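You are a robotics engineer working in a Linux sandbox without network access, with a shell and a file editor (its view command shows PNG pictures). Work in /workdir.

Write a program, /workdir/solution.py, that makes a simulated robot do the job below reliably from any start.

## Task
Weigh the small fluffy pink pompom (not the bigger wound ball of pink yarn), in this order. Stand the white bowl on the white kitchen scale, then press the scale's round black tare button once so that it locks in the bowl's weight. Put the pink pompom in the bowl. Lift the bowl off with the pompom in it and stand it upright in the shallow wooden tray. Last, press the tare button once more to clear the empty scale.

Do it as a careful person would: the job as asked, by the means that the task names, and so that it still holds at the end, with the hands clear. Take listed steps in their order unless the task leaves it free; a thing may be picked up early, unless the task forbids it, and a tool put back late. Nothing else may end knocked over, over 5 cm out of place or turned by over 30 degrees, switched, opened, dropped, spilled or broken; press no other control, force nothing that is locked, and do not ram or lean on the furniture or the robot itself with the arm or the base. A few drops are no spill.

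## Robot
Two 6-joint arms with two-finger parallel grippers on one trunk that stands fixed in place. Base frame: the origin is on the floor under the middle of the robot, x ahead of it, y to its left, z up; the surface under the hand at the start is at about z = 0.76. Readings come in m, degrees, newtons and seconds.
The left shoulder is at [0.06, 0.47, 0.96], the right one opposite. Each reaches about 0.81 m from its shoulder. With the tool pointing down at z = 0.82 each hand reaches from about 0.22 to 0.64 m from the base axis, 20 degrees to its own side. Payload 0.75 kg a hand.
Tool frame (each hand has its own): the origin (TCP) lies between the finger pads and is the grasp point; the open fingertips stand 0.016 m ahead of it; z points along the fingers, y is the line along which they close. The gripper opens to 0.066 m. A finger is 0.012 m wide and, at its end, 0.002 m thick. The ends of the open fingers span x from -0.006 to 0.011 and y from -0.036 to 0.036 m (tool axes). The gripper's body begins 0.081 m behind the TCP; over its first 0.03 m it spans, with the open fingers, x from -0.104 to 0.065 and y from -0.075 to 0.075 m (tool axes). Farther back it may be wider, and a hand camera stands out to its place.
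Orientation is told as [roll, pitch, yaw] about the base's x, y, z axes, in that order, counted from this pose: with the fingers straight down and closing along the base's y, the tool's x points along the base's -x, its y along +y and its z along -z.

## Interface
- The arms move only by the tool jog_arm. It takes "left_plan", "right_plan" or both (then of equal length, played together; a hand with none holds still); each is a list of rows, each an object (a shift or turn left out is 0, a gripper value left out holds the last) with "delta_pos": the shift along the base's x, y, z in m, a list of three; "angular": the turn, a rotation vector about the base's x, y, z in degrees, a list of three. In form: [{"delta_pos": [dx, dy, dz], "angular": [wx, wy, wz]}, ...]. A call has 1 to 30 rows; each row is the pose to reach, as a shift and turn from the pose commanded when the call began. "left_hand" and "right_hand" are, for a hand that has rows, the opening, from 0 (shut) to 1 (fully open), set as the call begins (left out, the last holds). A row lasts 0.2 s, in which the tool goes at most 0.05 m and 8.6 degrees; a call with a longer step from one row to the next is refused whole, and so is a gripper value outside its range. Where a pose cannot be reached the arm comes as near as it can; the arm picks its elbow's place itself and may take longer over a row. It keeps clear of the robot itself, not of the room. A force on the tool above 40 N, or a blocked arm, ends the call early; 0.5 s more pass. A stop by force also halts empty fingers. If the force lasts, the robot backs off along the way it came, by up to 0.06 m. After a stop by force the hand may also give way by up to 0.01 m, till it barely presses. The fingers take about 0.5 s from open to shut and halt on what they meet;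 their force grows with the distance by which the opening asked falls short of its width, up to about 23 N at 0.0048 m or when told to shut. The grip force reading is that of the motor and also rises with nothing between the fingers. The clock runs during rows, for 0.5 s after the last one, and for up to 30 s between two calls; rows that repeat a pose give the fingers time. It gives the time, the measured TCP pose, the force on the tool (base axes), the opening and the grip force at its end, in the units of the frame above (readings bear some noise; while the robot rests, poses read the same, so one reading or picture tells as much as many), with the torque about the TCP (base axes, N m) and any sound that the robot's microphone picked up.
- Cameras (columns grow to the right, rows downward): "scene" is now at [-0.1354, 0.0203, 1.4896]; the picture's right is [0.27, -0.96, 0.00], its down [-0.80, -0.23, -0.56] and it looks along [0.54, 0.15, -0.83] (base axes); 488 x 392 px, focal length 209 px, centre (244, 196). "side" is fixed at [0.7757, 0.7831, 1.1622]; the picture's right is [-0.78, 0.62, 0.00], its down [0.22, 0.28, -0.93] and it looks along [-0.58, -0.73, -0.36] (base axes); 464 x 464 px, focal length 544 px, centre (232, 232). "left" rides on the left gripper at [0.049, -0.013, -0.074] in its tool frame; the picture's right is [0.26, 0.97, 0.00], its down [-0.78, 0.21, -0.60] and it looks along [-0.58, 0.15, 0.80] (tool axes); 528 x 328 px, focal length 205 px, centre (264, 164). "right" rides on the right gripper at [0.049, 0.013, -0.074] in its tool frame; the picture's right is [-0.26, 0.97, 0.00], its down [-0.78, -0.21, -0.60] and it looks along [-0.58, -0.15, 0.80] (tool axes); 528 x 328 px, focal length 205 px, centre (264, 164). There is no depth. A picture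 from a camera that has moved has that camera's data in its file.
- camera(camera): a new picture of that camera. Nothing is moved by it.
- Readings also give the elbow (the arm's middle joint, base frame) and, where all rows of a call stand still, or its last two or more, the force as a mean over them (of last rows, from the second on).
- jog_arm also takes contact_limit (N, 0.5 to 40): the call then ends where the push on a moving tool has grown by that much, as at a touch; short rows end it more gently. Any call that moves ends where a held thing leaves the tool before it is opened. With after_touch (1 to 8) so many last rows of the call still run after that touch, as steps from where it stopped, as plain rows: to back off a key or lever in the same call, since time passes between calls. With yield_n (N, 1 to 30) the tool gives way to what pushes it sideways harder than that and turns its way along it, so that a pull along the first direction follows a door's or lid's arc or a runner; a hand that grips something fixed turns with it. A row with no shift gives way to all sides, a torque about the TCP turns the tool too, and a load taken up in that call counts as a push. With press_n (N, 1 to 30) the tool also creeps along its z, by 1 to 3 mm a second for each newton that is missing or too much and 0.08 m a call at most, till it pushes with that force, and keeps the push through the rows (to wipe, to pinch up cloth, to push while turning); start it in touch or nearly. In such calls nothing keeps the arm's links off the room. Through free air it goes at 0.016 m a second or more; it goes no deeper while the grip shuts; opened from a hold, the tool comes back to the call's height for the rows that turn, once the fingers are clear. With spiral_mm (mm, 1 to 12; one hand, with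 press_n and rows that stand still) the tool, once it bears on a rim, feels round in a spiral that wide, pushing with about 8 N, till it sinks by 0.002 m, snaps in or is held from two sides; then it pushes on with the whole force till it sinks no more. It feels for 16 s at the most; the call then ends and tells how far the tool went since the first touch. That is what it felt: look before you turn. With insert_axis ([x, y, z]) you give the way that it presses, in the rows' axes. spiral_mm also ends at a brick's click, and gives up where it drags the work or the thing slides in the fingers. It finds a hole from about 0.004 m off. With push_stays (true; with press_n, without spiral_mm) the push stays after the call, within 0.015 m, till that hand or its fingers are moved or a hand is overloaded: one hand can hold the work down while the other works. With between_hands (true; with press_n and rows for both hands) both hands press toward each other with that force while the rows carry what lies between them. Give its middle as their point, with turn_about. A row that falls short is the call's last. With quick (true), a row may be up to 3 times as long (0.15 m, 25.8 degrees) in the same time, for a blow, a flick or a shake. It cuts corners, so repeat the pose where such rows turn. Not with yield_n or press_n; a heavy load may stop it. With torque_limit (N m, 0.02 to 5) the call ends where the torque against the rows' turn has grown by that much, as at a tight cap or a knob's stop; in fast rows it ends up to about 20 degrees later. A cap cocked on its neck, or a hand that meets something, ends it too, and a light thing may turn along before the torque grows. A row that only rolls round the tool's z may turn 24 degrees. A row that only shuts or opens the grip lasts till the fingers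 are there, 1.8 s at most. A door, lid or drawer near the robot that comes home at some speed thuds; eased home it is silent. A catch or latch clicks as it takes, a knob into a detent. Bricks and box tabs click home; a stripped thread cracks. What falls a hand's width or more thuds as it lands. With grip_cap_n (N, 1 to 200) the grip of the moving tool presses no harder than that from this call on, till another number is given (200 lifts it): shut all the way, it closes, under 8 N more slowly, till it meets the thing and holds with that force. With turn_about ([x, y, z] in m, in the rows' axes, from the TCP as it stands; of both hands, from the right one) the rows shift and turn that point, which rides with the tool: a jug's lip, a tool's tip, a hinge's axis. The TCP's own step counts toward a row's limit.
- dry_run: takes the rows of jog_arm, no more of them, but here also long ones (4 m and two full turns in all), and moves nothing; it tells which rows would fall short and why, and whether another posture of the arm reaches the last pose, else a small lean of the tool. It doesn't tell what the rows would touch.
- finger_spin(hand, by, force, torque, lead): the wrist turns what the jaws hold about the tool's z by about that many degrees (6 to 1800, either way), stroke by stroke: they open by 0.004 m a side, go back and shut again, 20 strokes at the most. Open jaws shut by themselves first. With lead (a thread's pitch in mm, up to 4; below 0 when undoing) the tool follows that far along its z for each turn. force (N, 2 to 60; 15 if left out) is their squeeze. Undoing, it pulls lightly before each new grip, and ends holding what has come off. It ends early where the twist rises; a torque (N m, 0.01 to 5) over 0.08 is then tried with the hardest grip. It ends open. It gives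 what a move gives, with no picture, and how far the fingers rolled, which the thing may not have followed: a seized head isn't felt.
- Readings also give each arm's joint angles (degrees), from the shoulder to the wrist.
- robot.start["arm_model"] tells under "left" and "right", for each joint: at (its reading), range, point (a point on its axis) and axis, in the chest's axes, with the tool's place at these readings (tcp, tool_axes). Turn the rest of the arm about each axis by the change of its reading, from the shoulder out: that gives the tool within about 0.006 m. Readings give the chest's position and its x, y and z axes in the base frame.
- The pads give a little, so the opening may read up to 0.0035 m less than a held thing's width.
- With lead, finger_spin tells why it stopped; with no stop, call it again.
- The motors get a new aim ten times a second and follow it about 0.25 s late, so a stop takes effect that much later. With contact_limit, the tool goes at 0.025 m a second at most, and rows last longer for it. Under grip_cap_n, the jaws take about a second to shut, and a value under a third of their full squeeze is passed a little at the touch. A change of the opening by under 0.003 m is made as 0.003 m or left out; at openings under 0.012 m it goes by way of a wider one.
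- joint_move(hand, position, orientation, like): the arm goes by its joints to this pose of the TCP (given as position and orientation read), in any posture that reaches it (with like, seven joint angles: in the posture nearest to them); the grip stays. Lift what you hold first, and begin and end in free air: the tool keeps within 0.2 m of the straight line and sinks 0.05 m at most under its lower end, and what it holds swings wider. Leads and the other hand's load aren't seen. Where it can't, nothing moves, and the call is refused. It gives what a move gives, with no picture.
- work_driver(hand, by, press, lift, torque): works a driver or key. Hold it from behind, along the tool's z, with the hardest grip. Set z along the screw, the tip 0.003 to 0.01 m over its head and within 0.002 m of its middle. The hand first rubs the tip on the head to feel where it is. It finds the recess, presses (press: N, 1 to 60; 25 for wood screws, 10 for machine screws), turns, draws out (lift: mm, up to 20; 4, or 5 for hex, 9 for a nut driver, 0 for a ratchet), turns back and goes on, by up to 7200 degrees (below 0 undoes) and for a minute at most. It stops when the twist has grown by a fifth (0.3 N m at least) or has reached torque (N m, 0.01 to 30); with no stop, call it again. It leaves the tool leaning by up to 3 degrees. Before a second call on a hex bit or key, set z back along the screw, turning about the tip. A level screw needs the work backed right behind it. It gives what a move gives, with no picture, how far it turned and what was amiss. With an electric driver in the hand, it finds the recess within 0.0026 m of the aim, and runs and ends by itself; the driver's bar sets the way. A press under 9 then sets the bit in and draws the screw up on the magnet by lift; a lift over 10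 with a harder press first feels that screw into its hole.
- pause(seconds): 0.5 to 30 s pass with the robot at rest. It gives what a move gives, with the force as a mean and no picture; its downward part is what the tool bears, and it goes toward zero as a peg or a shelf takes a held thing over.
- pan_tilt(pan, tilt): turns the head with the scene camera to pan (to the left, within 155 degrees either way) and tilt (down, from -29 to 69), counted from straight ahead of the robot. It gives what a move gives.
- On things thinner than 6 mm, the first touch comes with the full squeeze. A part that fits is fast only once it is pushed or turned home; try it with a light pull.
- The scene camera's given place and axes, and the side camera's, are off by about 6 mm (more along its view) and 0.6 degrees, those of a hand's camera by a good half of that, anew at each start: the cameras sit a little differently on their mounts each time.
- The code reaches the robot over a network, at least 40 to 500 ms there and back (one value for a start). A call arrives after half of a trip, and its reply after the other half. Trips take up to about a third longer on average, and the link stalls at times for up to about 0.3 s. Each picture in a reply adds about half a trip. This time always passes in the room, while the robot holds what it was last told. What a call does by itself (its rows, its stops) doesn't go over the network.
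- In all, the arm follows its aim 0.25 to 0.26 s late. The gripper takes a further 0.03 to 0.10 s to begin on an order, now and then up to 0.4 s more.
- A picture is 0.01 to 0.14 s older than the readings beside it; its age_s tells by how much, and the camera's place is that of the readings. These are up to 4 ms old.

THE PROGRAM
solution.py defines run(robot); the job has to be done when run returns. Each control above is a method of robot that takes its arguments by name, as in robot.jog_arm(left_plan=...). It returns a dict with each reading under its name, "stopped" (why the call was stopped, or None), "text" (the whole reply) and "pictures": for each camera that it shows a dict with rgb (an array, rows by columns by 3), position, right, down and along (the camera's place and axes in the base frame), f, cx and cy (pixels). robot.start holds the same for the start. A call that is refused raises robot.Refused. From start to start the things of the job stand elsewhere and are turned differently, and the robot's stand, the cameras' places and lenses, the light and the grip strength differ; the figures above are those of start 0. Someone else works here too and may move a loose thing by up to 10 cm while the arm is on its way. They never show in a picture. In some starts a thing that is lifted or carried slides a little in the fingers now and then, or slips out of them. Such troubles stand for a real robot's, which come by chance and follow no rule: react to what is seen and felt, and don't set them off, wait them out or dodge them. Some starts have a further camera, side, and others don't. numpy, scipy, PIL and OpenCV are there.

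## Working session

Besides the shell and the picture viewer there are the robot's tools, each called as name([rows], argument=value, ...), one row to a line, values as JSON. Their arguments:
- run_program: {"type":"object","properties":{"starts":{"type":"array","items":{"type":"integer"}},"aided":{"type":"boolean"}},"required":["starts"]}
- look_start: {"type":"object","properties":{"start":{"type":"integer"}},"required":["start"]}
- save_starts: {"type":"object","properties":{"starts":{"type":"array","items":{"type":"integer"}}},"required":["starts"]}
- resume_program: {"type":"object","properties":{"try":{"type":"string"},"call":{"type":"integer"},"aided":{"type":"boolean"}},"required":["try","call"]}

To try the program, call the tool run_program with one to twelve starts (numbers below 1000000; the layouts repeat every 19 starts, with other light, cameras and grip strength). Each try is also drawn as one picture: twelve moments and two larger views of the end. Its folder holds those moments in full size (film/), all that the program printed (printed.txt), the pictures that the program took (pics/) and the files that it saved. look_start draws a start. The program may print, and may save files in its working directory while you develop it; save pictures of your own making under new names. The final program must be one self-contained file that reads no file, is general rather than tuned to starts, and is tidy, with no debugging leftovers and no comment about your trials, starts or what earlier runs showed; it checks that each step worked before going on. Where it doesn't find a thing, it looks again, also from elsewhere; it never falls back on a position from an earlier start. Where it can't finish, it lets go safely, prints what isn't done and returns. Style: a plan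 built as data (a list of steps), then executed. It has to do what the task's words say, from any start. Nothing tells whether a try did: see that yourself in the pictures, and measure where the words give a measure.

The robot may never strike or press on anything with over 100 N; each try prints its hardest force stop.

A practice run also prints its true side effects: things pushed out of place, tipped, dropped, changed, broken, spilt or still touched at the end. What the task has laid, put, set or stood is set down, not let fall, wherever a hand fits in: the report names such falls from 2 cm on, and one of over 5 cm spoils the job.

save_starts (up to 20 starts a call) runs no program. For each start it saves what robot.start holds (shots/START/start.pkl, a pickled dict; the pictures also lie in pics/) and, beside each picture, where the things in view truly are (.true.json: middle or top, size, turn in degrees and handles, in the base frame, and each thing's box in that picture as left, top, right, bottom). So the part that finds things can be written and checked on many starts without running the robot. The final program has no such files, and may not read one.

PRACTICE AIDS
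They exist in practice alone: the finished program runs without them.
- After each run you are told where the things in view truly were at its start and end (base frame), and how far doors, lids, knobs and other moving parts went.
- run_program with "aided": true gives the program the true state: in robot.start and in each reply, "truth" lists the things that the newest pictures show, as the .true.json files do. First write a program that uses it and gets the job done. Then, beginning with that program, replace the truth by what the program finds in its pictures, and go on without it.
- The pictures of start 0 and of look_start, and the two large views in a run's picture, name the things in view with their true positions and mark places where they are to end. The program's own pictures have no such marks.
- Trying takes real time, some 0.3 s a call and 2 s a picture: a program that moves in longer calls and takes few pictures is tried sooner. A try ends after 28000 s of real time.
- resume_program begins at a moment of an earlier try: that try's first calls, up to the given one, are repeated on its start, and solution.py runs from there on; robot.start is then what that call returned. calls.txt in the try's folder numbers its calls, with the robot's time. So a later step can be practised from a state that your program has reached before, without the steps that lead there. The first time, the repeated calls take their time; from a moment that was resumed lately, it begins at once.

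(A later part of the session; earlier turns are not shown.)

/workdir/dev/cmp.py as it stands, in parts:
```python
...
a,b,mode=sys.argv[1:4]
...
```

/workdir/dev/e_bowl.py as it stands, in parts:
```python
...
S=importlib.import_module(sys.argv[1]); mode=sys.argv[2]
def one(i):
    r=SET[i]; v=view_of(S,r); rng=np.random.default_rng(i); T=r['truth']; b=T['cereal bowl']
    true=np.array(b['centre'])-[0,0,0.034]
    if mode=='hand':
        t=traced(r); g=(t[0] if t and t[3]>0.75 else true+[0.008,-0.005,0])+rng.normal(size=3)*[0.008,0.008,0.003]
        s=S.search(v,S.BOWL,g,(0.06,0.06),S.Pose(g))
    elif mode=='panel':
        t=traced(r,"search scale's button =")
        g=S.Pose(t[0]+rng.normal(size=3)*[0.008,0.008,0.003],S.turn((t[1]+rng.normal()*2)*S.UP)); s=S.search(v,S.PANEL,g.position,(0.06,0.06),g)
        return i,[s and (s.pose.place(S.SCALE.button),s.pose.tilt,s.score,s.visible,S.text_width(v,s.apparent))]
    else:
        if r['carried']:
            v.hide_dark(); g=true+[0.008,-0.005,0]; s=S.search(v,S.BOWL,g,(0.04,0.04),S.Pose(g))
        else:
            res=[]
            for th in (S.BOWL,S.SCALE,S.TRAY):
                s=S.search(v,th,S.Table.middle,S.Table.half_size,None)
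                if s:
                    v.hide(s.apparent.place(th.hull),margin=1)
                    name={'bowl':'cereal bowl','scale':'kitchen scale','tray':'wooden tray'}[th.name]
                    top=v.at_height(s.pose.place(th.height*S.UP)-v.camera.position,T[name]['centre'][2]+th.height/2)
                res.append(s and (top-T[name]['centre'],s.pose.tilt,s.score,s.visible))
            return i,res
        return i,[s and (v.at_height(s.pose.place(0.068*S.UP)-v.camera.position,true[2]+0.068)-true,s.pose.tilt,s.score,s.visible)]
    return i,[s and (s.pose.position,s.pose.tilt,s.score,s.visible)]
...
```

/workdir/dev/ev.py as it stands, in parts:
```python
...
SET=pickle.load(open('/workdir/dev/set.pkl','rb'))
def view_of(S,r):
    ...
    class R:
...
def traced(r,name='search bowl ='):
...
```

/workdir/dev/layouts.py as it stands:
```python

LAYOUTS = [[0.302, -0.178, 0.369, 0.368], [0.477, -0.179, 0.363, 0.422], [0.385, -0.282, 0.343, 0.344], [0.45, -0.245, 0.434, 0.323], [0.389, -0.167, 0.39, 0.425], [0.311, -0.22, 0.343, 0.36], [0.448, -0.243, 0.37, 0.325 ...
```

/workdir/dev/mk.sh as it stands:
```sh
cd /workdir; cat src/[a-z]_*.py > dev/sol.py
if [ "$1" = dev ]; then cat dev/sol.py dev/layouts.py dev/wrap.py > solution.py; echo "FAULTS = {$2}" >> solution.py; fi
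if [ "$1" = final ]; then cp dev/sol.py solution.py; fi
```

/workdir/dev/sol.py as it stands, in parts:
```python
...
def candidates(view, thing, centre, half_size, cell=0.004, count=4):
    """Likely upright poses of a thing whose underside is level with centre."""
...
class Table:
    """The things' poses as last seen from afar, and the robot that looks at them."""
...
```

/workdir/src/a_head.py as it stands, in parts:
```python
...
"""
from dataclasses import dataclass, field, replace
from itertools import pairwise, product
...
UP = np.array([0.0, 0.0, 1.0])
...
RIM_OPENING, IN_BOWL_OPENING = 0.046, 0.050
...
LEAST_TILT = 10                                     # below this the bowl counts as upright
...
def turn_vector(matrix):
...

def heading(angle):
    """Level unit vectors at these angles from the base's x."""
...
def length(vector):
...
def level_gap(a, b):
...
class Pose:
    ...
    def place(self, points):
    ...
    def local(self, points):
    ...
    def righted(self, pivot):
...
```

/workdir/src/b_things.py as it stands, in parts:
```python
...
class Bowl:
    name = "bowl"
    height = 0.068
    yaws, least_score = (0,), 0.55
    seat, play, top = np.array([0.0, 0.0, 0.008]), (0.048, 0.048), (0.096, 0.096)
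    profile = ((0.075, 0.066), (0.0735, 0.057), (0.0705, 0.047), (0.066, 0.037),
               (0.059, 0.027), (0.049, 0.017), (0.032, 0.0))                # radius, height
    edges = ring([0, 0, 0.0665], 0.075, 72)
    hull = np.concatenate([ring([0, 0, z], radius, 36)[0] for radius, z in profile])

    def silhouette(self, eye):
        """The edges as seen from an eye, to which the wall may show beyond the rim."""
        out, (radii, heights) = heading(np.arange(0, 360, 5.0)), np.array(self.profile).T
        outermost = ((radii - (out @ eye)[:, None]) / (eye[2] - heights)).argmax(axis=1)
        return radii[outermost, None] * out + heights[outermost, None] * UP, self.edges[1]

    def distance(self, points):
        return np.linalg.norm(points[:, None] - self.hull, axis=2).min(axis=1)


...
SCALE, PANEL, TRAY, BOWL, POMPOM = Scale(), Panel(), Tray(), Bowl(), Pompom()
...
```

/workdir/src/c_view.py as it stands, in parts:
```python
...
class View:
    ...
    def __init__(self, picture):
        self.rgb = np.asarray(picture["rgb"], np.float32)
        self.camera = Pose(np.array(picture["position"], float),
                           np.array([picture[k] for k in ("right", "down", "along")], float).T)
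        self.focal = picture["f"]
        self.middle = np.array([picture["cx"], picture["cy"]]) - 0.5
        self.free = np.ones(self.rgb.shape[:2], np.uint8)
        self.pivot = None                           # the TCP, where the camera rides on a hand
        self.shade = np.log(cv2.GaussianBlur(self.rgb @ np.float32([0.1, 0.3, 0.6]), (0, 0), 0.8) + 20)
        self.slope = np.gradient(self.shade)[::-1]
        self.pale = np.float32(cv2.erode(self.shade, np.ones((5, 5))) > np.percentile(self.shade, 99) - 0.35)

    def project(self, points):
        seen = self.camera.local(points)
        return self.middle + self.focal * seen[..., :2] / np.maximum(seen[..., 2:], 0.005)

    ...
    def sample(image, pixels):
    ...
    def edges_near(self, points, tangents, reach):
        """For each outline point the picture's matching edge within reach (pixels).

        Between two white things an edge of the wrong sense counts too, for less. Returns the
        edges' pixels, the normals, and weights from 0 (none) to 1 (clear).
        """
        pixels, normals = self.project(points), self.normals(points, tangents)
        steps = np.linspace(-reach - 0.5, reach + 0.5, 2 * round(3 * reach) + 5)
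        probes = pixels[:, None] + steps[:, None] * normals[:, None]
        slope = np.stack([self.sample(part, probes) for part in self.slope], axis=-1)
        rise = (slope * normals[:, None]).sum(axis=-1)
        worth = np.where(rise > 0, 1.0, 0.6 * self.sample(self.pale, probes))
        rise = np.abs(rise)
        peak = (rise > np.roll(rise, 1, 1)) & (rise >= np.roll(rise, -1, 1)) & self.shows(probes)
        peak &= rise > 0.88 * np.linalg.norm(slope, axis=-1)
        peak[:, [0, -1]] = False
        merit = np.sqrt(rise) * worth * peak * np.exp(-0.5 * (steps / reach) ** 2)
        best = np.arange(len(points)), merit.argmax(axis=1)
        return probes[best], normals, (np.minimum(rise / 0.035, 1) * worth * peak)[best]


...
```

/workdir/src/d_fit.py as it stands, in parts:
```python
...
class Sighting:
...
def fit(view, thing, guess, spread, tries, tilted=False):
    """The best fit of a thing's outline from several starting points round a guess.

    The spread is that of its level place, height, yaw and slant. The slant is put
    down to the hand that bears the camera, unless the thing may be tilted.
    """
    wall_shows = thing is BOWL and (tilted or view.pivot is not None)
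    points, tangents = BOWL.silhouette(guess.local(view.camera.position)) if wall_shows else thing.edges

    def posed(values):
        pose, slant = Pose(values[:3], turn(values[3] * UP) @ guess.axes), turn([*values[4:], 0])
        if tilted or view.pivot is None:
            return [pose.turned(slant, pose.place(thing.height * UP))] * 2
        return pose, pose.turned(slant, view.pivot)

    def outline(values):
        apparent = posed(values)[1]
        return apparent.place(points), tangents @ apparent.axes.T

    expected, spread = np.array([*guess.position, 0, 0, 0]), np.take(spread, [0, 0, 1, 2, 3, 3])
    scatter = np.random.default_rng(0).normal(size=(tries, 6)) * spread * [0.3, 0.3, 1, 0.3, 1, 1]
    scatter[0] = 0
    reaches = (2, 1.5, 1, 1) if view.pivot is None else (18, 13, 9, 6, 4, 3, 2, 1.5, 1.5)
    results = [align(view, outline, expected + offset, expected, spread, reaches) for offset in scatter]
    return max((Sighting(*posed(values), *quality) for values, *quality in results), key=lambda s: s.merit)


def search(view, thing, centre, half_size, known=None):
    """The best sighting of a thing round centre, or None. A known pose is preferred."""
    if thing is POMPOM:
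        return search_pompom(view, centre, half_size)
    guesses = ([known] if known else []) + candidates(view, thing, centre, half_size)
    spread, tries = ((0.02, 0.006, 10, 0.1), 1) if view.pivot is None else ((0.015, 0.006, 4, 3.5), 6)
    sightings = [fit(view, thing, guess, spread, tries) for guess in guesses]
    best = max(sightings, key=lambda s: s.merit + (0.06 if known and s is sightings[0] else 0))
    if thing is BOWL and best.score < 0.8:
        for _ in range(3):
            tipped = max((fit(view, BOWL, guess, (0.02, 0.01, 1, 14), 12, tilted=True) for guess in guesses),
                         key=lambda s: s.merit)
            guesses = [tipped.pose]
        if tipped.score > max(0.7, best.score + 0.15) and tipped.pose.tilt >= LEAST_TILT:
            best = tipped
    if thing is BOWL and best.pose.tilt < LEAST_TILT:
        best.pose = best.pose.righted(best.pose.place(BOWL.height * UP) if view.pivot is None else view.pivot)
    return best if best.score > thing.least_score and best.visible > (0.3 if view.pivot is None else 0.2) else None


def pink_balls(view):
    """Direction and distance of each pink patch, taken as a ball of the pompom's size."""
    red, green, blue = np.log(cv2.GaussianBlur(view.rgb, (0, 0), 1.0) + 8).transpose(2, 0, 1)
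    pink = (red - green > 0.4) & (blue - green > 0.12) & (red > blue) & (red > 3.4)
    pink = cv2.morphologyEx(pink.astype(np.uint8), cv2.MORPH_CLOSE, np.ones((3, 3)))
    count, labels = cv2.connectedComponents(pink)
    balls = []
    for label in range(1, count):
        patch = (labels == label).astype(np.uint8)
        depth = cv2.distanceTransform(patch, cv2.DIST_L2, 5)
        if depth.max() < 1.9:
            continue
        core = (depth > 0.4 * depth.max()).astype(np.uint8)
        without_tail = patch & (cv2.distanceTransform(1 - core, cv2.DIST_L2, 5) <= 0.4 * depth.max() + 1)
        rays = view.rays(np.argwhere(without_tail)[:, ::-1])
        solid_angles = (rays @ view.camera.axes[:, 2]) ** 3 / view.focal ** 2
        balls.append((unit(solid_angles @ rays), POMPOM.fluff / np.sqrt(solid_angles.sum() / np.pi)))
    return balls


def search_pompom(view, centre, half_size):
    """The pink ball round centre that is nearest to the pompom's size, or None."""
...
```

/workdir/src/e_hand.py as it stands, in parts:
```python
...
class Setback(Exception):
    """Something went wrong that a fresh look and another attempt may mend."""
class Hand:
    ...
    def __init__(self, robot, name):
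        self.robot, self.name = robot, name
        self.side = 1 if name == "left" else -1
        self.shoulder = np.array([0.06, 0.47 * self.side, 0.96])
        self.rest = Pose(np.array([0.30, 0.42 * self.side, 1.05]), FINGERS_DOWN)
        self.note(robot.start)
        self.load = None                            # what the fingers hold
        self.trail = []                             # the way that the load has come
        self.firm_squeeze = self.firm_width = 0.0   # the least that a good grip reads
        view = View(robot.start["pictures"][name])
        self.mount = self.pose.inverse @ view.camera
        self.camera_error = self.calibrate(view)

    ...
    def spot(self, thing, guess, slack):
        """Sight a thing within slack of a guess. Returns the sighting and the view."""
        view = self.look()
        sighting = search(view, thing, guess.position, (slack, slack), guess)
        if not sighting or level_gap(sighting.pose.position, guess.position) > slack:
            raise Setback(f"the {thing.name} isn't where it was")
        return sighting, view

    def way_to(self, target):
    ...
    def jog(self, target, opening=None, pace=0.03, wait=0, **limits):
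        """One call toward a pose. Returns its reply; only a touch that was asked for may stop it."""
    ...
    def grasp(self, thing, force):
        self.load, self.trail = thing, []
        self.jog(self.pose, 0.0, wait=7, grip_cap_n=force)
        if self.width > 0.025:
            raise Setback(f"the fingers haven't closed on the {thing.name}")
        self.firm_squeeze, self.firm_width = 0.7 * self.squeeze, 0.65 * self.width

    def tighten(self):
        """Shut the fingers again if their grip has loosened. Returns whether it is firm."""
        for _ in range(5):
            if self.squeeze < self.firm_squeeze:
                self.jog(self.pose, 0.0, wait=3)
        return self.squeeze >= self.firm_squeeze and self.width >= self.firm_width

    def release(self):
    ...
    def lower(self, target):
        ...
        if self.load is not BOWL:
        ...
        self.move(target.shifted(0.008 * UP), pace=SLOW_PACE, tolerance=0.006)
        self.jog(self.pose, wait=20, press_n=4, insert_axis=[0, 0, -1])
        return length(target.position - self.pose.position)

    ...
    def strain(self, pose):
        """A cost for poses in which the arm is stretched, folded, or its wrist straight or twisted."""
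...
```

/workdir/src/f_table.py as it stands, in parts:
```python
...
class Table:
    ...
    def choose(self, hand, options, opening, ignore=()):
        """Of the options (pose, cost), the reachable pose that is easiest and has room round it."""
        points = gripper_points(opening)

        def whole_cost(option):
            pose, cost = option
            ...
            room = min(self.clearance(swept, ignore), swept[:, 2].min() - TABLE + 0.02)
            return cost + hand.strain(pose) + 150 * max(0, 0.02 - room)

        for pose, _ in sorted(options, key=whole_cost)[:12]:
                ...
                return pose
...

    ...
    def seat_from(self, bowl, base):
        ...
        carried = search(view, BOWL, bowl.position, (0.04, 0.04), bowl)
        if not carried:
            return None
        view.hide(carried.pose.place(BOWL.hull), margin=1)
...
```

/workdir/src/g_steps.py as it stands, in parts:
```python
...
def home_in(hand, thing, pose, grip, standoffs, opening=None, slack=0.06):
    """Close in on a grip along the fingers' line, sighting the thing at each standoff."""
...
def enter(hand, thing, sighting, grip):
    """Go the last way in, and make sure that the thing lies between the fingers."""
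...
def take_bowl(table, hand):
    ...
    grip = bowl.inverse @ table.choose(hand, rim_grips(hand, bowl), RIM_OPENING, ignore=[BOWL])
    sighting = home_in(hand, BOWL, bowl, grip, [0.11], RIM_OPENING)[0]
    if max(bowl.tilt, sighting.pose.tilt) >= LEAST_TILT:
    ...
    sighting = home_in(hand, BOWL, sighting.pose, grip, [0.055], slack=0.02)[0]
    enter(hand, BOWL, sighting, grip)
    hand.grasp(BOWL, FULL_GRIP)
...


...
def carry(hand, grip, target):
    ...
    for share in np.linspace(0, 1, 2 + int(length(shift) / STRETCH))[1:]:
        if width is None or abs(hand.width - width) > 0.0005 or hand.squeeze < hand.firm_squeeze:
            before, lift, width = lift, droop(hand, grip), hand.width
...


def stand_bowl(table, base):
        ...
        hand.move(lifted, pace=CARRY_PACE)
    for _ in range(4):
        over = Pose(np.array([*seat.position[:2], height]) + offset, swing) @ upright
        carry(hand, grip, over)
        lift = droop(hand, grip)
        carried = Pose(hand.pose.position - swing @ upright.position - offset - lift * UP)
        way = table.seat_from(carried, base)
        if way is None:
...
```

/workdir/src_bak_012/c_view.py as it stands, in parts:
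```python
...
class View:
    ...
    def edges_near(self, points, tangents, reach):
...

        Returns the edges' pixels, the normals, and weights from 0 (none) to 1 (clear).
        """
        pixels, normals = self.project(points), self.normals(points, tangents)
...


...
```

```bash
cd /workdir && python3 - <<'EOF'
def sub(path, old, new):
    s = open(path).read()
    assert s.count(old) == 1, (path, old, s.count(old))
    open(path, 'w').write(s.replace(old, new))
sub('src/c_view.py', """        self.pale = np.float32(cv2.erode(self.shade, np.ones((5, 5))) > np.percentile(self.shade, 99) - 0.35)
""", """        self.two_way = np.zeros_like(self.shade)    # what an edge of the wrong sense is worth
""")
sub('src/c_view.py', """    def project(self, points):
""", """    def lenient(self):
        \"\"\"The same view, in which either of two white things may be the brighter.\"\"\"
        view = copy(self)
        view.two_way = 0.7 * (cv2.erode(self.shade, np.ones((5, 5))) > np.percentile(self.shade, 99) - 0.35)
        return view

    def project(self, points):
""")
sub('src/c_view.py', "0.6 * self.sample(self.pale, probes)", "self.sample(self.two_way, probes)")
sub('src/c_view.py', """        Between two white things an edge of the wrong sense counts too, for less. Returns the
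        edges' pixels, the normals, and weights from 0 (none) to 1 (clear).
""", """        Returns the edges' pixels, the normals, and weights from 0 (none) to 1 (clear).
""")
sub('src/a_head.py', "from dataclasses import", "from copy import copy\nfrom dataclasses import")
s=open('src/d_fit.py').read()
a=s.index("    if thing is BOWL and best.score < 0.8:"); b=s.index("def pink_balls")
s=s[:a]+"""    if thing is BOWL and best.score < 0.8:          # it may be seen against the scale, or lean
        lenient = view.lenient()
        best = max(best, *(fit(lenient, BOWL, guess, spread, tries) for guess in guesses), key=lambda s: s.merit)
        for _ in range(3):
            tipped = max((fit(view, BOWL, guess, (0.02, 0.01, 1, 14), 12, tilted=True) for guess in guesses),
                         key=lambda s: s.merit)
            guesses = [tipped.pose]
        if tipped.score > max(0.7, best.score + 0.15) and tipped.pose.tilt >= LEAST_TILT:
            best = tipped
    if best.pose.tilt < LEAST_TILT:
        best.pose = best.pose.righted(best.pose.place(thing.height * UP) if view.pivot is None else view.pivot)
    return best if best.score > thing.least_score and best.visible > (0.3 if view.pivot is None else 0.2) else None


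"""+s[b:]
open('src/d_fit.py','w').write(s)
sub('src/f_table.py', """        if not carried:
""", """        if not carried or carried.pose.tilt >= LEAST_TILT:
""")
EOF
sed -i 's/s=S.search(v,S.BOWL,g,(0.04,0.04),S.Pose(g))/s=S.search(v,S.BOWL,g,(0.04,0.04),S.Pose(g)); s=s if s and s.pose.tilt<10 else None/' dev/e_bowl.py
bash dev/mk.sh; export OMP_NUM_THREADS=1 OPENBLAS_NUM_THREADS=1; python3 dev/e_bowl.py sol scene; python3 dev/sc.py sol; python3 dev/e_bowl.py sol hand; python3 dev/cmp.py sol_old sol hand 0.003
```

```text
sol
    tilted 1023 (array([0.007, 0.012, 0.034]), 24, np.float64(0.89))
    tilted 1024 (array([0.008, 0.007, 0.034]), 22, np.float64(0.93))
    tilted 1027 (array([0.006, 0.01 , 0.034]), 22, np.float64(0.89))
   table    48 bias [ 1.  -1.4] err [2.7 4.5 5.6] score [0.8  0.81 0.89] none [] tilted 0 far []
   SCALE    263 bias [-0.3  0. ] err [0.4 1.5 2.3] score [0.85 0.89 0.94] none [] tilted 0 far []
   TRAY     263 bias [1.2 0.8] err [4.1 6.1 7.6] score [0.75 0.83 0.91] none [] tilted 0 far []
   carried  66 bias [1.  2.4] err [ 4.2  9.1 19.3] score [0.   0.66 0.81] none [  6 262] tilted 0 far [ 487 1034]
   scale    159 bias [ 2.6 -0.5] err [2.4 6.1 8.8] score [0.67 0.72 0.88] none [] tilted 0 far []
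   tray     56 bias [2.1 1.9] err [ 3.7  6.6 14.7] score [0.72 0.81 0.94] none [] tilted 0 far [913]
scores [0.   0.67 0.72 0.89 0.95]
scores [0.62 0.8  0.82 0.89 0.96]
diff mm [ 0.   0.1 18.2 33.9]
188 009_start15 16  None | [ 464 -245  768] t35 s0.89 v0.44  | true [ 422 -184  760] 0
190 009_start15 25  [ 411 -183  760] t0 s0.80 v0.47  | [ 409 -180  761] t0 s0.92 v0.49  | true [ 422 -184  760] 0
207 009_start15 96  [461   8 783] t0 s0.87 v0.43  | [450  10 784] t0 s0.63 v0.38  | true [456   0 778] 0
224 009_start17 10  [ 376 -204  759] t0 s0.63 v0.33  | [ 378 -208  761] t0 s0.89 v0.33  | true [ 371 -209  760] 0
714 012_start3 101  [456  -4 782] t0 s0.70 v0.43  | [454  -8 782] t0 s0.93 v0.42  | true [454  -2 778] 0
758 012_start6 136  [334 296 768] t0 s0.75 v0.22  | [332 283 784] t14 s0.96 v0.24  | true [358 304 764] 0
889 013_start14 18  [ 391 -331  764] t0 s0.79 v0.33  | [ 391 -332  763] t0 s0.64 v0.36  | true [ 383 -323  760] 0
1001 013_start6 24  [ 417 -191  759] t0 s0.70 v0.39  | [ 416 -194  764] t0 s0.91 v0.38  | true [ 408 -193  760] 0
1025 013_start6 137  [391 260 765] t21 s0.94 v0.53  | [390 290 770] t0 s0.79 v0.47  | true [412 260 776] 27
1026 013_start6 142  [367 252 770] t0 s0.62 v0.22  | [386 250 766] t22 s1.00 v0.35  | true [412 260 776] 27
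1030 013_start6 160  [408 262 772] t0 s0.71 v0.39  | [394 240 774] t23 s0.99 v0.39  | true [412 260 776] 27
1046 013_start9 39  [ 393 -126  785] t30 s0.72 v0.40  | [ 376 -136  759] t0 s0.85 v0.44  | true [ 374 -136  760] 0
1047 013_start9 45  [ 379 -131  779] t0 s0.71 v0.57  | [ 386 -129  762] t0 s0.62 v0.60  | true [ 374 -136  760] 0
1049 013_start9 53  None | [ 376 -136  758] t0 s0.82 v0.44  | true [ 374 -136  760] 0
1051 013_start9 61  [ 395 -131  788] t29 s0.73 v0.36  | [ 375 -135  761] t0 s0.82 v0.47  | true [ 374 -136  760] 0
1053 013_start9 69  None | [ 376 -136  758] t0 s0.83 v0.47  | true [ 374 -136  760] 0
1055 013_start9 77  None | [ 376 -136  756] t0 s0.76 v0.46  | true [ 374 -136  760] 0
```

```bash
cd /workdir && python3 - <<'EOF'
def sub(path, old, new):
    s = open(path).read()
    assert s.count(old) == 1, (path, old, s.count(old))
    open(path, 'w').write(s.replace(old, new))
s=open('src/d_fit.py').read()
a=s.index("def search(view"); b=s.index("def pink_balls")
s=s[:a]+'''def best_of(sightings):
    return max(sightings, key=lambda sighting: sighting.merit)


def search(view, thing, centre, half_size, known=None):
    """The best sighting of a thing round centre, or None. A known pose is preferred."""
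    if thing is POMPOM:
        return search_pompom(view, centre, half_size)
    guesses = ([known] if known else []) + candidates(view, thing, centre, half_size)
    spread, tries = ((0.02, 0.006, 10, 0.1), 1) if view.pivot is None else ((0.015, 0.006, 4, 3.5), 6)
    sightings = [fit(view, thing, guess, spread, tries) for guess in guesses]
    best = max(sightings, key=lambda s: s.merit + (0.06 if known and s is sightings[0] else 0))
    if thing is BOWL and best.score < 0.8:          # it may be seen against the white scale
        spread = (*spread[:3], 2 * spread[3])
        best = best_of([best] + [fit(other, BOWL, guess, spread, 2 * tries)
                                 for other, guess in product((view, view.lenient()), guesses)])
    if thing is BOWL and best.score < 0.75 and view.pivot is None:          # or lean on something
        for _ in range(3):
            tipped = best_of(fit(view, BOWL, guess, (0.02, 0.01, 1, 14), 12, tilted=True) for guess in guesses)
            guesses = [tipped.pose]
        if tipped.score > max(0.7, best.score + 0.15) and tipped.pose.tilt >= LEAST_TILT:
            best = tipped
    if best.pose.tilt < LEAST_TILT:
        best.pose = best.pose.righted(best.pose.place(thing.height * UP) if view.pivot is None else view.pivot)
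    return best if best.score > thing.least_score and best.visible > (0.3 if view.pivot is None else 0.2) else None


'''+s[b:]
s=s.replace("    return max((Sighting(*posed(values), *quality) for values, *quality in results), key=lambda s: s.merit)","    return best_of(Sighting(*posed(values), *quality) for values, *quality in results)")
open('src/d_fit.py','w').write(s)
s=open('src/g_steps.py').read()
a=s.index("    sighting = home_in(hand, BOWL, bowl, grip, [0.11], RIM_OPENING)[0]"); b=s.index("    enter(hand, BOWL, sighting, grip)")
s=s[:a]+"    sighting = home_in(hand, BOWL, bowl, grip, (0.11, 0.055), RIM_OPENING)[0]\n"+s[b:]
open('src/g_steps.py','w').write(s)
EOF
python3 - <<'EOF'
s=open('/workdir/dev/e_bowl.py').read()
s=s.replace("s=S.search(v,S.BOWL,g,(0.06,0.06),S.Pose(g))","""G=S.Pose(g)
        if b['tilt']>12:
            sc=S.search(view_of(S,SET[1027]),S.BOWL,S.Table.middle,S.Table.half_size); G=S.Pose(sc.pose.position,sc.pose.axes)
        s=S.search(v,S.BOWL,G.position,(0.06,0.06),G)""")
open('/workdir/dev/e_bowl.py','w').write(s)
EOF
bash dev/mk.sh; export OMP_NUM_THREADS=1 OPENBLAS_NUM_THREADS=1; python3 dev/e_bowl.py sol scene; python3 dev/sc.py sol; python3 dev/e_bowl.py sol hand; python3 dev/cmp.py sol_old sol hand 0.003
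```

```text
sol
    tilted 1023 (array([0.007, 0.012, 0.034]), 24, np.float64(0.89))
    tilted 1024 (array([0.008, 0.007, 0.034]), 22, np.float64(0.93))
    tilted 1027 (array([0.006, 0.01 , 0.034]), 22, np.float64(0.89))
   table    48 bias [ 1.  -1.4] err [2.7 4.5 5.6] score [0.8  0.81 0.89] none [] tilted 0 far []
   SCALE    263 bias [-0.3  0. ] err [0.4 1.5 2.3] score [0.85 0.89 0.94] none [] tilted 0 far []
   TRAY     263 bias [1.2 0.8] err [4.1 6.1 7.6] score [0.75 0.83 0.91] none [] tilted 0 far []
   carried  66 bias [1.1 2.3] err [ 3.8  7.7 19.2] score [0.   0.7  0.82] none [6] tilted 0 far [ 487  895 1034]
   scale    159 bias [ 2.6 -0.4] err [2.4 6.1 8.7] score [0.68 0.73 0.88] none [] tilted 0 far []
   tray     56 bias [2.1 1.9] err [ 3.7  6.6 14.6] score [0.72 0.81 0.94] none [] tilted 0 far [913]
scores [0.   0.67 0.72 0.89 0.95]
scores [0.66 0.8  0.82 0.9  0.96]
diff mm [ 0.   0.1 24.6 35.2]
188 009_start15 16  None | [ 409 -179  762] t0 s0.71 v0.46  | true [ 422 -184  760] 0
190 009_start15 25  [ 411 -183  760] t0 s0.80 v0.47  | [ 408 -181  759] t0 s0.92 v0.49  | true [ 422 -184  760] 0
224 009_start17 10  [ 376 -204  759] t0 s0.63 v0.33  | [ 379 -209  759] t0 s0.87 v0.33  | true [ 371 -209  760] 0
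225 009_start17 14  [ 377 -208  759] t0 s0.74 v0.36  | [ 377 -210  762] t0 s0.93 v0.35  | true [ 371 -209  760] 0
528 010_start2 15  [ 393 -284  761] t0 s0.72 v0.33  | [ 390 -284  763] t0 s0.86 v0.32  | true [ 385 -282  760] 0
630 012_start10 103  [419 -34 768] t0 s0.68 v0.43  | [420 -32 770] t0 s0.86 v0.43  | true [413 -40 778] 0
714 012_start3 101  [456  -4 782] t0 s0.70 v0.43  | [454  -8 782] t0 s0.93 v0.42  | true [454  -2 778] 0
1001 013_start6 24  [ 417 -191  759] t0 s0.70 v0.39  | [ 416 -194  764] t0 s0.91 v0.38  | true [ 408 -193  760] 0
1025 013_start6 137  [391 260 765] t21 s0.94 v0.53  | [401 248 781] t22 s0.90 v0.51  | true [412 260 776] 27
1026 013_start6 142  [367 252 770] t0 s0.62 v0.22  | [394 247 779] t22 s1.00 v0.33  | true [412 260 776] 27
1028 013_start6 151  [383 249 765] t23 s1.00 v0.54  | [401 245 779] t22 s0.97 v0.54  | true [412 260 776] 27
1029 013_start6 157  [396 248 771] t20 s1.00 v0.44  | [409 243 782] t22 s0.97 v0.43  | true [412 260 776] 27
1030 013_start6 160  [408 262 772] t0 s0.71 v0.39  | [404 237 784] t22 s1.00 v0.40  | true [412 260 776] 27
1031 013_start6 162  [408 257 765] t0 s0.88 v0.22  | [404 235 782] t22 s1.00 v0.22  | true [412 260 776] 27
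1046 013_start9 39  [ 393 -126  785] t30 s0.72 v0.40  | [ 376 -136  759] t0 s0.85 v0.44  | true [ 374 -136  760] 0
1047 013_start9 45  [ 379 -131  779] t0 s0.71 v0.57  | [ 354 -148  761] t0 s0.66 v0.51  | true [ 374 -136  760] 0
1049 013_start9 53  None | [ 376 -136  759] t0 s0.82 v0.44  | true [ 374 -136  760] 0
1051 013_start9 61  [ 395 -131  788] t29 s0.73 v0.36  | [ 376 -135  762] t0 s0.82 v0.47  | true [ 374 -136  760] 0
1053 013_start9 69  None | [ 376 -135  759] t0 s0.83 v0.47  | true [ 374 -136  760] 0
1055 013_start9 77  None | [ 376 -136  757] t0 s0.76 v0.46  | true [ 374 -136  760] 0
```

```bash
cd /workdir && cat > dev/e_absent.py <<'EOF'
import sys; sys.path.insert(0,'/workdir/dev')
from ev import *
from multiprocessing import Pool
cv2.setNumThreads(1)
S=importlib.import_module(sys.argv[1])
def one(a):
    i,k=a; r=SET[i]; v=view_of(S,r); rng=np.random.default_rng(i*10+k); t=traced(r)
    g=t[0]+S.heading(rng.uniform(0,360))*rng.uniform(0.03,0.11)
    s=S.search(v,S.BOWL,g,(0.06,0.06),S.Pose(g))
    if not s: return i,'none',S.level_gap(g,t[0]),0
    if S.level_gap(s.pose.position,g)>0.06: return i,'beyond',S.level_gap(g,t[0]),s.score
    return i,('ok' if S.level_gap(s.pose.position,t[0])<0.012 else 'WRONG'),S.level_gap(g,t[0]),s.score,s.visible,S.level_gap(s.pose.position,t[0])
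ids=[i for i,r in enumerate(SET) if r['cam']!='scene' and traced(r) and traced(r)[3]>0.8 and SET[i-1]['cam']=='scene' and traced(r)[2]<5]
with Pool(2) as p: res=p.map(one,[(i,k) for i in ids for k in range(3)],chunksize=8)
import collections; print(collections.Counter(x[1] for x in res))
for x in res:
    if x[1]=='WRONG': print(x[0],np.round(x[2:],3))
EOF
export OMP_NUM_THREADS=1 OPENBLAS_NUM_THREADS=1; python3 dev/e_absent.py sol_old; python3 dev/e_absent.py sol
```

```text
Counter({'beyond': 102, 'ok': 68, 'none': 30, 'WRONG': 7})
659 [0.094 0.833 0.403 0.103]
659 [0.097 0.776 0.681 0.131]
664 [0.094 0.756 0.569 0.127]
695 [0.1   0.587 0.556 0.147]
834 [0.074 0.704 0.514 0.02 ]
909 [0.087 0.598 0.486 0.04 ]
914 [0.11  0.575 0.708 0.149]
Counter({'beyond': 109, 'ok': 68, 'none': 23, 'WRONG': 7})
32 [0.086 0.598 0.597 0.136]
51 [0.106 0.571 0.625 0.142]
210 [0.106 0.576 0.389 0.14 ]
521 [0.106 0.624 0.389 0.052]
664 [0.094 0.564 0.597 0.139]
695 [0.1   0.629 0.528 0.145]
914 [0.11  0.585 0.708 0.149]
```

```bash
cd /workdir && python3 - <<'EOF'
def sub(path, old, new):
    s = open(path).read()
    assert s.count(old) == 1, (path, old, s.count(old))
    open(path, 'w').write(s.replace(old, new))
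sub('src/b_things.py', "yaws, least_score = (0,), 0.55", "yaws, least_score = (0,), 0.64")
sub('src/e_hand.py', """        self.firm_squeeze = self.firm_width = 0.0   # the least that a good grip reads
""", """        self.first_grip = None                      # width and squeeze as the load was taken
        self.misled = []                            # poses from which a thing wasn't found
""")
sub('src/e_hand.py', """        self.firm_squeeze, self.firm_width = 0.7 * self.squeeze, 0.65 * self.width
""", """        self.first_grip = self.width, self.squeeze

    @property
    def firm(self):
        width, squeeze = self.first_grip
        return abs(self.width / width - 1) < 0.35 and self.squeeze > 0.7 * squeeze
""")
sub('src/e_hand.py', """        for _ in range(5):
            if self.squeeze < self.firm_squeeze:
                self.jog(self.pose, 0.0, wait=3)
        return self.squeeze >= self.firm_squeeze and self.width >= self.firm_width
""", """        for _ in range(4):
            if not self.firm:
                self.jog(self.pose, 0.0, wait=3)
        return self.firm
""")
sub('src/e_hand.py', """> slack:
            raise Setback(f"the {thing.name} isn't where it was")
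""", """> slack:
            self.misled.append(self.pose)
            raise Setback(f"the {thing.name} isn't where it was")
""")
sub('src/e_hand.py', """        self.jog(self.pose, wait=20, press_n=4, insert_axis=[0, 0, -1])
""", """        for _ in range(4):
            height = self.pose.position[2]
            self.jog(self.pose, wait=20, press_n=4, insert_axis=[0, 0, -1])
            if height - self.pose.position[2] < 0.02:
                break
""")
sub('src/f_table.py', """            return cost + hand.strain(pose) + 150 * max(0, 0.02 - room)
""", """            tried = sum(length(other.local(pose.position)[:2]) < 0.04
                        and length(turn_vector(pose.axes @ other.axes.T)) < 30 for other in hand.misled)
            return cost + hand.strain(pose) + 150 * max(0, 0.02 - room) + 0.5 * tried
""")
sub('src/f_table.py', '''the reachable pose that is easiest and has room round it."""''', '''the reachable pose that is easiest and has room round it.

        A way of approach from which nothing was found before gives way to another.
        """''')
sub('src/g_steps.py', "or hand.squeeze < hand.firm_squeeze:", "or not hand.firm:")
EOF
grep -n "firm_" src/*.py; sed -n '/^def take_bowl/,/^def lay_pompom/p' src/g_steps.py
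```

```text
def take_bowl(table, hand):
    """Pinch the bowl's rim. Returns the grip, and the bowl's pose in the arm's readings."""
    bowl = table.poses[BOWL]
    grip = bowl.inverse @ table.choose(hand, rim_grips(hand, bowl), RIM_OPENING, ignore=[BOWL])
    sighting = home_in(hand, BOWL, bowl, grip, (0.11, 0.055), RIM_OPENING)[0]
    enter(hand, BOWL, sighting, grip)
    hand.grasp(BOWL, FULL_GRIP)
    return grip, sighting.pose


def droop(hand, grip):
    """How much lower the carried bowl hangs than its grip was meant to hold it."""
    if hand.tighten():
        view = hand.look()
        meant = hand.pose @ grip.inverse
        sighting = fit(view, BOWL, meant, (0.004, 0.006, 0.1, 7), tries=16)
        if sighting.score > 0.6 and level_gap(sighting.apparent.position, meant.position) < 0.03:
            return max(0.0, (meant.position - sighting.apparent.position)[2])
    hand.trail = [hand.pose]
    raise Setback("the bowl hangs loose in the fingers")


def carry(hand, grip, target):
    """Take the bowl level to a pose, in short stretches so that a slide is felt in time."""
    start, width, lift = hand.pose, None, 0.0
    shift, rotation = hand.way_to(target)
    for share in np.linspace(0, 1, 2 + int(length(shift) / STRETCH))[1:]:
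        if width is None or abs(hand.width - width) > 0.0005 or not hand.firm:
            before, lift, width = lift, droop(hand, grip), hand.width
            if lift > before + 0.006:
                hand.move(hand.pose.shifted((lift - before) * UP), pace=CARRY_PACE)
        place = start.position + share * shift
        hand.move(Pose(np.array([*place[:2], target.position[2] + lift]), turn(share * rotation) @ start.axes),
                  pace=CARRY_PACE, tolerance=0.03 if share < 1 else 0.005)


def stand_bowl(table, base):
    start, seat = table.poses[BOWL], Pose(table.poses[base].place(base.seat))
    hand = table.handiest(rim_grips, start, seat)
    ignore = [BOWL, POMPOM] if table.seated(POMPOM, BOWL) else [BOWL]
    end = table.choose(hand, rim_grips(hand, seat), RIM_OPENING, ignore)
    path = np.linspace(start.position, seat.position, 12)[:, None] * [1, 1, 0] + BOWL.hull[::3]
    height = next((z for z in TABLE + np.arange(0.05, 0.1, 0.005)
                   if table.clearance(path.reshape(-1, 3) + z * UP, ignore) > 0.024), TABLE + 0.1)

    grip, bowl = take_bowl(table, hand)
    offset = bowl.position - start.position                 # from the head's view to the arm's readings
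    upright = bowl.inverse @ hand.pose
    swing = turn((bearing(end.axes[:, 1]) - bearing(upright.axes[:, 1])) * UP)
    lifted = Pose(np.array([*start.position[:2], height]) + offset) @ upright
    hand.move(hand.pose.shifted((height - start.position[2]) * UP), pace=CARRY_PACE)
    if bowl.tilt >= LEAST_TILT:
        hand.move(lifted, pace=CARRY_PACE)
    for _ in range(4):
        over = Pose(np.array([*seat.position[:2], height]) + offset, swing) @ upright
        carry(hand, grip, over)
        lift = droop(hand, grip)
        carried = Pose(hand.pose.position - swing @ upright.position - offset - lift * UP)
        way = table.seat_from(carried, base)
        if way is None:
            break
        seat = Pose(np.array([*(carried.position + way)[:2], seat.position[2]]))
        if length(way) < 0.012:
            break
    if hand.lower(Pose(seat.position + offset + lift * UP, swing) @ upright) > 0.025:
        raise Setback(f"the bowl doesn't get down on the {base.name}")
    hand.release()


def lay_pompom(table, base):
```

```bash
cd /workdir && bash dev/mk.sh dev "9:(1,0.15), 8:(1,0.24), 2:(1,0.18), 11:(1,0.16), 4:(3,0.07), 12:(3,0.11), 13:(3,0.33), 16:(3,0.2), 15:(3,0.3), 17:(2,0.075), 18:(2,0.09), 1:(2,0.045)"; python3 -c "import ast;ast.parse(open('solution.py').read())"
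```

```text
(no output)
```

run_program(starts=[9,8,2,11,4,12,13,16,15,17,18,1], aided=true)

```text
start 9: the program ran to its end; ended at 222 s after 181 calls; force stops 0; side effects: none; picture: runs/014_start9/film.png
truly, at the start (base frame, m): cereal bowl middle [0.303, -0.265, 0.794], turned 167.0 degrees; kitchen scale pan top [0.448, 0.0, 0.778], turned -90.0 degrees; kitchen scale tare button middle [0.344, -0.055, 0.779], slid to -0.0 (shut 0.0, open 0.002); pompom middle [0.424, 0.147, 0.78]; bowl top [0.303, -0.265, 0.768], turned 167.0 degrees; wooden tray top [0.309, 0.255, 0.763], turned -92.0 degrees; index card middle [0.525, -0.405, 0.761], turned -87.0 degrees; kitchen scale middle [0.43, 0.0, 0.769], turned -90.0 degrees; wooden tray middle [0.309, 0.255, 0.775], turned -92.0 degrees; loose yarn middle [0.657, -0.271, 0.773]; pompom tie middle [0.479, 0.147, 0.764]; rubber stamp middle [0.63, -0.445, 0.798], turned -84.0 degrees; ink pad middle [0.565, -0.55, 0.768], turned -90.0 degrees; yarn winder spindle middle [0.725, -0.435, 0.83], turned to 0.0 degrees (shut 0.0, open 360.0); cream second upper arch middle [0.589, 0.21, 0.781], turned to 168.0 degrees (shut 0.0, open 180.0); cream second lower arch middle [0.589, 0.21, 0.772], turned to 168.0 degrees (shut 0.0, open 180.0)
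truly, at the end (base frame, m): cereal bowl middle [0.31, 0.256, 0.798], turned 136.0 degrees; kitchen scale pan top [0.448, 0.0, 0.778], turned -90.0 degrees; kitchen scale tare button middle [0.344, -0.054, 0.779], slid to -0.0 (shut 0.0, open 0.002); pompom middle [0.311, 0.255, 0.792]; bowl top [0.31, 0.256, 0.772], turned 136.0 degrees; wooden tray top [0.309, 0.255, 0.763], turned -92.0 degrees; wooden tray middle [0.309, 0.255, 0.775], turned -92.0 degrees; pompom tie middle [0.304, 0.237, 0.779]; pompom maker half middle [0.55, 0.51, 0.785], turned -78.0 degrees; red first upper arch middle [0.544, 0.505, 0.782], turned to 0.0 degrees (shut 0.0, open 180.0); red first lower arch middle [0.544, 0.505, 0.771], turned to 0.0 degrees (shut 0.0, open 180.0); index card middle [0.525, -0.405, 0.761], turned -87.0 degrees; ink pad middle [0.565, -0.55, 0.768], turned -90.0 degrees; orange first upper arch middle [0.549, 0.654, 0.781], turned to 0.0 degrees (shut 0.0, open 180.0); rubber stamp middle [0.63, -0.445, 0.798], turned -84.0 degrees; pompom maker half middle [0.565, 0.655, 0.785], turned -98.0 degrees
truly, parts that move: kitchen scale tare button slides from 0 (shut) to 2 (open) mm: -0 at the start, -0 to 2 on the way, -0 at the end; yarn winder spindle turns from 0 (shut) to 360 (open) degrees: 0 at the start, 0 to 0 on the way, 0 at the end; cream second upper arch turns from 0 (shut) to 180 (open) degrees: 168 at the start, 168 to 168 on the way, 168 at the end; cream second lower arch turns from 0 (shut) to 180 (open) degrees: 168 at the start, 168 to 168 on the way, 168 at the end; red first upper arch turns from 0 (shut) to 180 (open) degrees: 0 at the start, 0 to 0 on the way, 0 at the end; red first lower arch turns from 0 (shut) to 180 (open) degrees: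 0 at the start, 0 to 0 on the way, 0 at the end; orange first upper arch turns from 0 (shut) to 180 (open) degrees: 0 at the start, 0 to 0 on the way, 0 at the end
Trying to stand the bowl on the scale: the bowl has left the fingers.
Trying to stand the bowl on the scale: the bowl isn't where it was.
Done: stand the bowl on the scale.
Done: tare the scale with the bowl on it.
Done: put the pompom in the bowl.
Done: stand the bowl in the tray.
Done: clear the empty scale.

start 8: the program ran to its end; ended at 243 s after 195 calls; force stops 0; side effects: none; picture: runs/014_start8/film.png
truly, at the start (base frame, m): cereal bowl middle [0.345, -0.308, 0.794], turned -34.0 degrees; kitchen scale pan top [0.448, 0.0, 0.778], turned -90.0 degrees; kitchen scale tare button middle [0.344, -0.055, 0.779], slid to -0.0 (shut 0.0, open 0.002); pompom middle [0.424, 0.147, 0.78]; bowl top [0.345, -0.308, 0.768], turned -34.0 degrees; wooden tray top [0.381, 0.36, 0.763], turned -71.0 degrees; kitchen scale middle [0.43, 0.0, 0.769], turned -90.0 degrees; pompom tie middle [0.479, 0.147, 0.764]; cream second upper arch middle [0.589, 0.21, 0.781], turned to 168.0 degrees (shut 0.0, open 180.0); cream second lower arch middle [0.589, 0.21, 0.772], turned to 168.0 degrees (shut 0.0, open 180.0); wooden tray middle [0.381, 0.36, 0.775], turned -71.0 degrees; index card middle [0.525, -0.405, 0.761], turned -87.0 degrees; pompom middle [0.659, 0.148, 0.786]; pompom maker half middle [0.672, 0.214, 0.785], turned 1.0 degrees; pompom hanging loop middle [0.675, 0.099, 0.765]; loose yarn middle [0.657, -0.271, 0.773]
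truly, at the end (base frame, m): cereal bowl middle [0.379, 0.361, 0.798], turned -18.0 degrees; kitchen scale pan top [0.448, -0.001, 0.778], turned -90.0 degrees; kitchen scale tare button middle [0.344, -0.056, 0.779], slid to -0.0 (shut 0.0, open 0.002); pompom middle [0.382, 0.36, 0.793]; bowl top [0.379, 0.361, 0.772], turned -18.0 degrees; wooden tray top [0.381, 0.36, 0.763], turned -71.0 degrees; pompom tie middle [0.388, 0.356, 0.777]; wooden tray middle [0.381, 0.36, 0.775], turned -71.0 degrees; pompom maker half middle [0.55, 0.51, 0.785], turned -78.0 degrees; red first upper arch middle [0.544, 0.505, 0.782], turned to 0.0 degrees (shut 0.0, open 180.0); index card middle [0.525, -0.405, 0.761], turned -87.0 degrees; red first lower arch middle [0.544, 0.505, 0.771], turned to 0.0 degrees (shut 0.0, open 180.0); pompom maker middle [0.55, 0.51, 0.768], turned -78.0 degrees; ink pad middle [0.565, -0.55, 0.768], turned -90.0 degrees; rubber stamp middle [0.63, -0.445, 0.798], turned -84.0 degrees; orange first upper arch middle [0.549, 0.654, 0.781], turned to 0.0 degrees (shut 0.0, open 180.0)
truly, parts that move: kitchen scale tare button slides from 0 (shut) to 2 (open) mm: -0 at the start, -0 to 2 on the way, -0 at the end; cream second upper arch turns from 0 (shut) to 180 (open) degrees: 168 at the start, 168 to 168 on the way, 168 at the end; cream second lower arch turns from 0 (shut) to 180 (open) degrees: 168 at the start, 168 to 168 on the way, 168 at the end; red first upper arch turns from 0 (shut) to 180 (open) degrees: 0 at the start, 0 to 0 on the way, 0 at the end; red first lower arch turns from 0 (shut) to 180 (open) degrees: 0 at the start, 0 to 0 on the way, 0 at the end; orange first upper arch turns from 0 (shut) to 180 (open) degrees: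 0 at the start, 0 to 0 on the way, 0 at the end; yarn winder spindle turns from 0 (shut) to 360 (open) degrees: 0 at the start, 0 to 0 on the way, 0 at the end; yarn winder crank turns from 0 (shut) to 360 (open) degrees: 0 at the start, 0 to 0 on the way, 0 at the end
Trying to stand the bowl on the scale: the bowl hangs loose in the fingers.
Done: stand the bowl on the scale.
Trying to tare the scale with the bowl on it: the display doesn't show zero.
Done: tare the scale with the bowl on it.
Done: put the pompom in the bowl.
Done: stand the bowl in the tray.
Done: clear the empty scale.

start 2: the program ran to its end; ended at 235 s after 164 calls; force stops 0; side effects: none; picture: runs/014_start2/film.png
truly, at the start (base frame, m): cereal bowl middle [0.385, -0.282, 0.794], turned 103.0 degrees; kitchen scale pan top [0.448, 0.0, 0.778], turned -90.0 degrees; kitchen scale tare button middle [0.344, -0.055, 0.779], slid to -0.0 (shut 0.0, open 0.002); pompom middle [0.424, 0.147, 0.78]; bowl top [0.385, -0.282, 0.768], turned 103.0 degrees; wooden tray top [0.343, 0.344, 0.763], turned -84.0 degrees; kitchen scale middle [0.43, 0.0, 0.769], turned -90.0 degrees; pompom tie middle [0.479, 0.147, 0.764]; wooden tray middle [0.343, 0.344, 0.775], turned -84.0 degrees; cream second upper arch middle [0.589, 0.21, 0.781], turned to 168.0 degrees (shut 0.0, open 180.0); cream second lower arch middle [0.589, 0.21, 0.772], turned to 168.0 degrees (shut 0.0, open 180.0); pompom middle [0.659, 0.148, 0.786]; pompom hanging loop middle [0.675, 0.099, 0.765]; pompom maker half middle [0.672, 0.214, 0.785], turned 1.0 degrees; pompom maker middle [0.672, 0.214, 0.768], turned 1.0 degrees
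truly, at the end (base frame, m): cereal bowl middle [0.345, 0.35, 0.798], turned 96.0 degrees; kitchen scale pan top [0.448, 0.0, 0.778], turned -90.0 degrees; kitchen scale tare button middle [0.344, -0.055, 0.779], slid to -0.0 (shut 0.0, open 0.002); pompom middle [0.352, 0.345, 0.792]; bowl top [0.345, 0.35, 0.772], turned 96.0 degrees; wooden tray top [0.343, 0.344, 0.763], turned -84.0 degrees; pompom tie middle [0.356, 0.37, 0.779]; wooden tray middle [0.343, 0.344, 0.775], turned -84.0 degrees; pompom maker half middle [0.55, 0.51, 0.785], turned -78.0 degrees; red first upper arch middle [0.544, 0.505, 0.782], turned to 0.0 degrees (shut 0.0, open 180.0); index card middle [0.525, -0.405, 0.761], turned -87.0 degrees; red first lower arch middle [0.544, 0.505, 0.771], turned to 0.0 degrees (shut 0.0, open 180.0); red second upper arch middle [0.556, 0.515, 0.782], turned to -0.0 degrees (shut 0.0, open 180.0); red second lower arch middle [0.556, 0.515, 0.771], turned to -0.0 degrees (shut 0.0, open 180.0); pompom maker middle [0.55, 0.51, 0.768], turned -78.0 degrees; ink pad middle [0.565, -0.55, 0.768], turned -90.0 degrees
truly, parts that move: kitchen scale tare button slides from 0 (shut) to 2 (open) mm: -0 at the start, -0 to 2 on the way, -0 at the end; cream second upper arch turns from 0 (shut) to 180 (open) degrees: 168 at the start, 168 to 168 on the way, 168 at the end; cream second lower arch turns from 0 (shut) to 180 (open) degrees: 168 at the start, 168 to 168 on the way, 168 at the end; red first upper arch turns from 0 (shut) to 180 (open) degrees: 0 at the start, 0 to 0 on the way, 0 at the end; red first lower arch turns from 0 (shut) to 180 (open) degrees: 0 at the start, 0 to 0 on the way, 0 at the end; red second upper arch turns from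 0 (shut) to 180 (open) degrees: -0 at the start, -0 to -0 on the way, -0 at the end; yarn winder spindle turns from 0 (shut) to 360 (open) degrees: 0 at the start, 0 to 0 on the way, 0 at the end; red second lower arch turns from 0 (shut) to 180 (open) degrees: -0 at the start, -0 to -0 on the way, -0 at the end
Trying to stand the bowl on the scale: the bowl hangs loose in the fingers.
Done: stand the bowl on the scale.
Done: tare the scale with the bowl on it.
Done: put the pompom in the bowl.
Done: stand the bowl in the tray.
Done: clear the empty scale.

start 11: the program ran to its end; ended at 234 s after 172 calls; force stops 0; side effects: none; picture: runs/014_start11/film.png
truly, at the start (base frame, m): cereal bowl middle [0.443, -0.231, 0.794], turned -17.0 degrees; kitchen scale pan top [0.448, 0.0, 0.778], turned -90.0 degrees; kitchen scale tare button middle [0.344, -0.055, 0.779], slid to -0.0 (shut 0.0, open 0.002); pompom middle [0.424, 0.147, 0.78]; bowl top [0.443, -0.231, 0.768], turned -17.0 degrees; wooden tray top [0.398, 0.32, 0.763], turned 166.0 degrees; kitchen scale middle [0.43, 0.0, 0.769], turned -90.0 degrees; pompom tie middle [0.479, 0.147, 0.764]; wooden tray middle [0.398, 0.32, 0.775], turned 166.0 degrees; cream second upper arch middle [0.589, 0.21, 0.781], turned to 168.0 degrees (shut 0.0, open 180.0); cream second lower arch middle [0.589, 0.21, 0.772], turned to 168.0 degrees (shut 0.0, open 180.0); pompom middle [0.659, 0.148, 0.786]; pompom maker half middle [0.672, 0.214, 0.785], turned 1.0 degrees; pompom hanging loop middle [0.675, 0.099, 0.765]; pompom maker middle [0.672, 0.214, 0.768], turned 1.0 degrees; index card middle [0.525, -0.405, 0.761], turned -87.0 degrees
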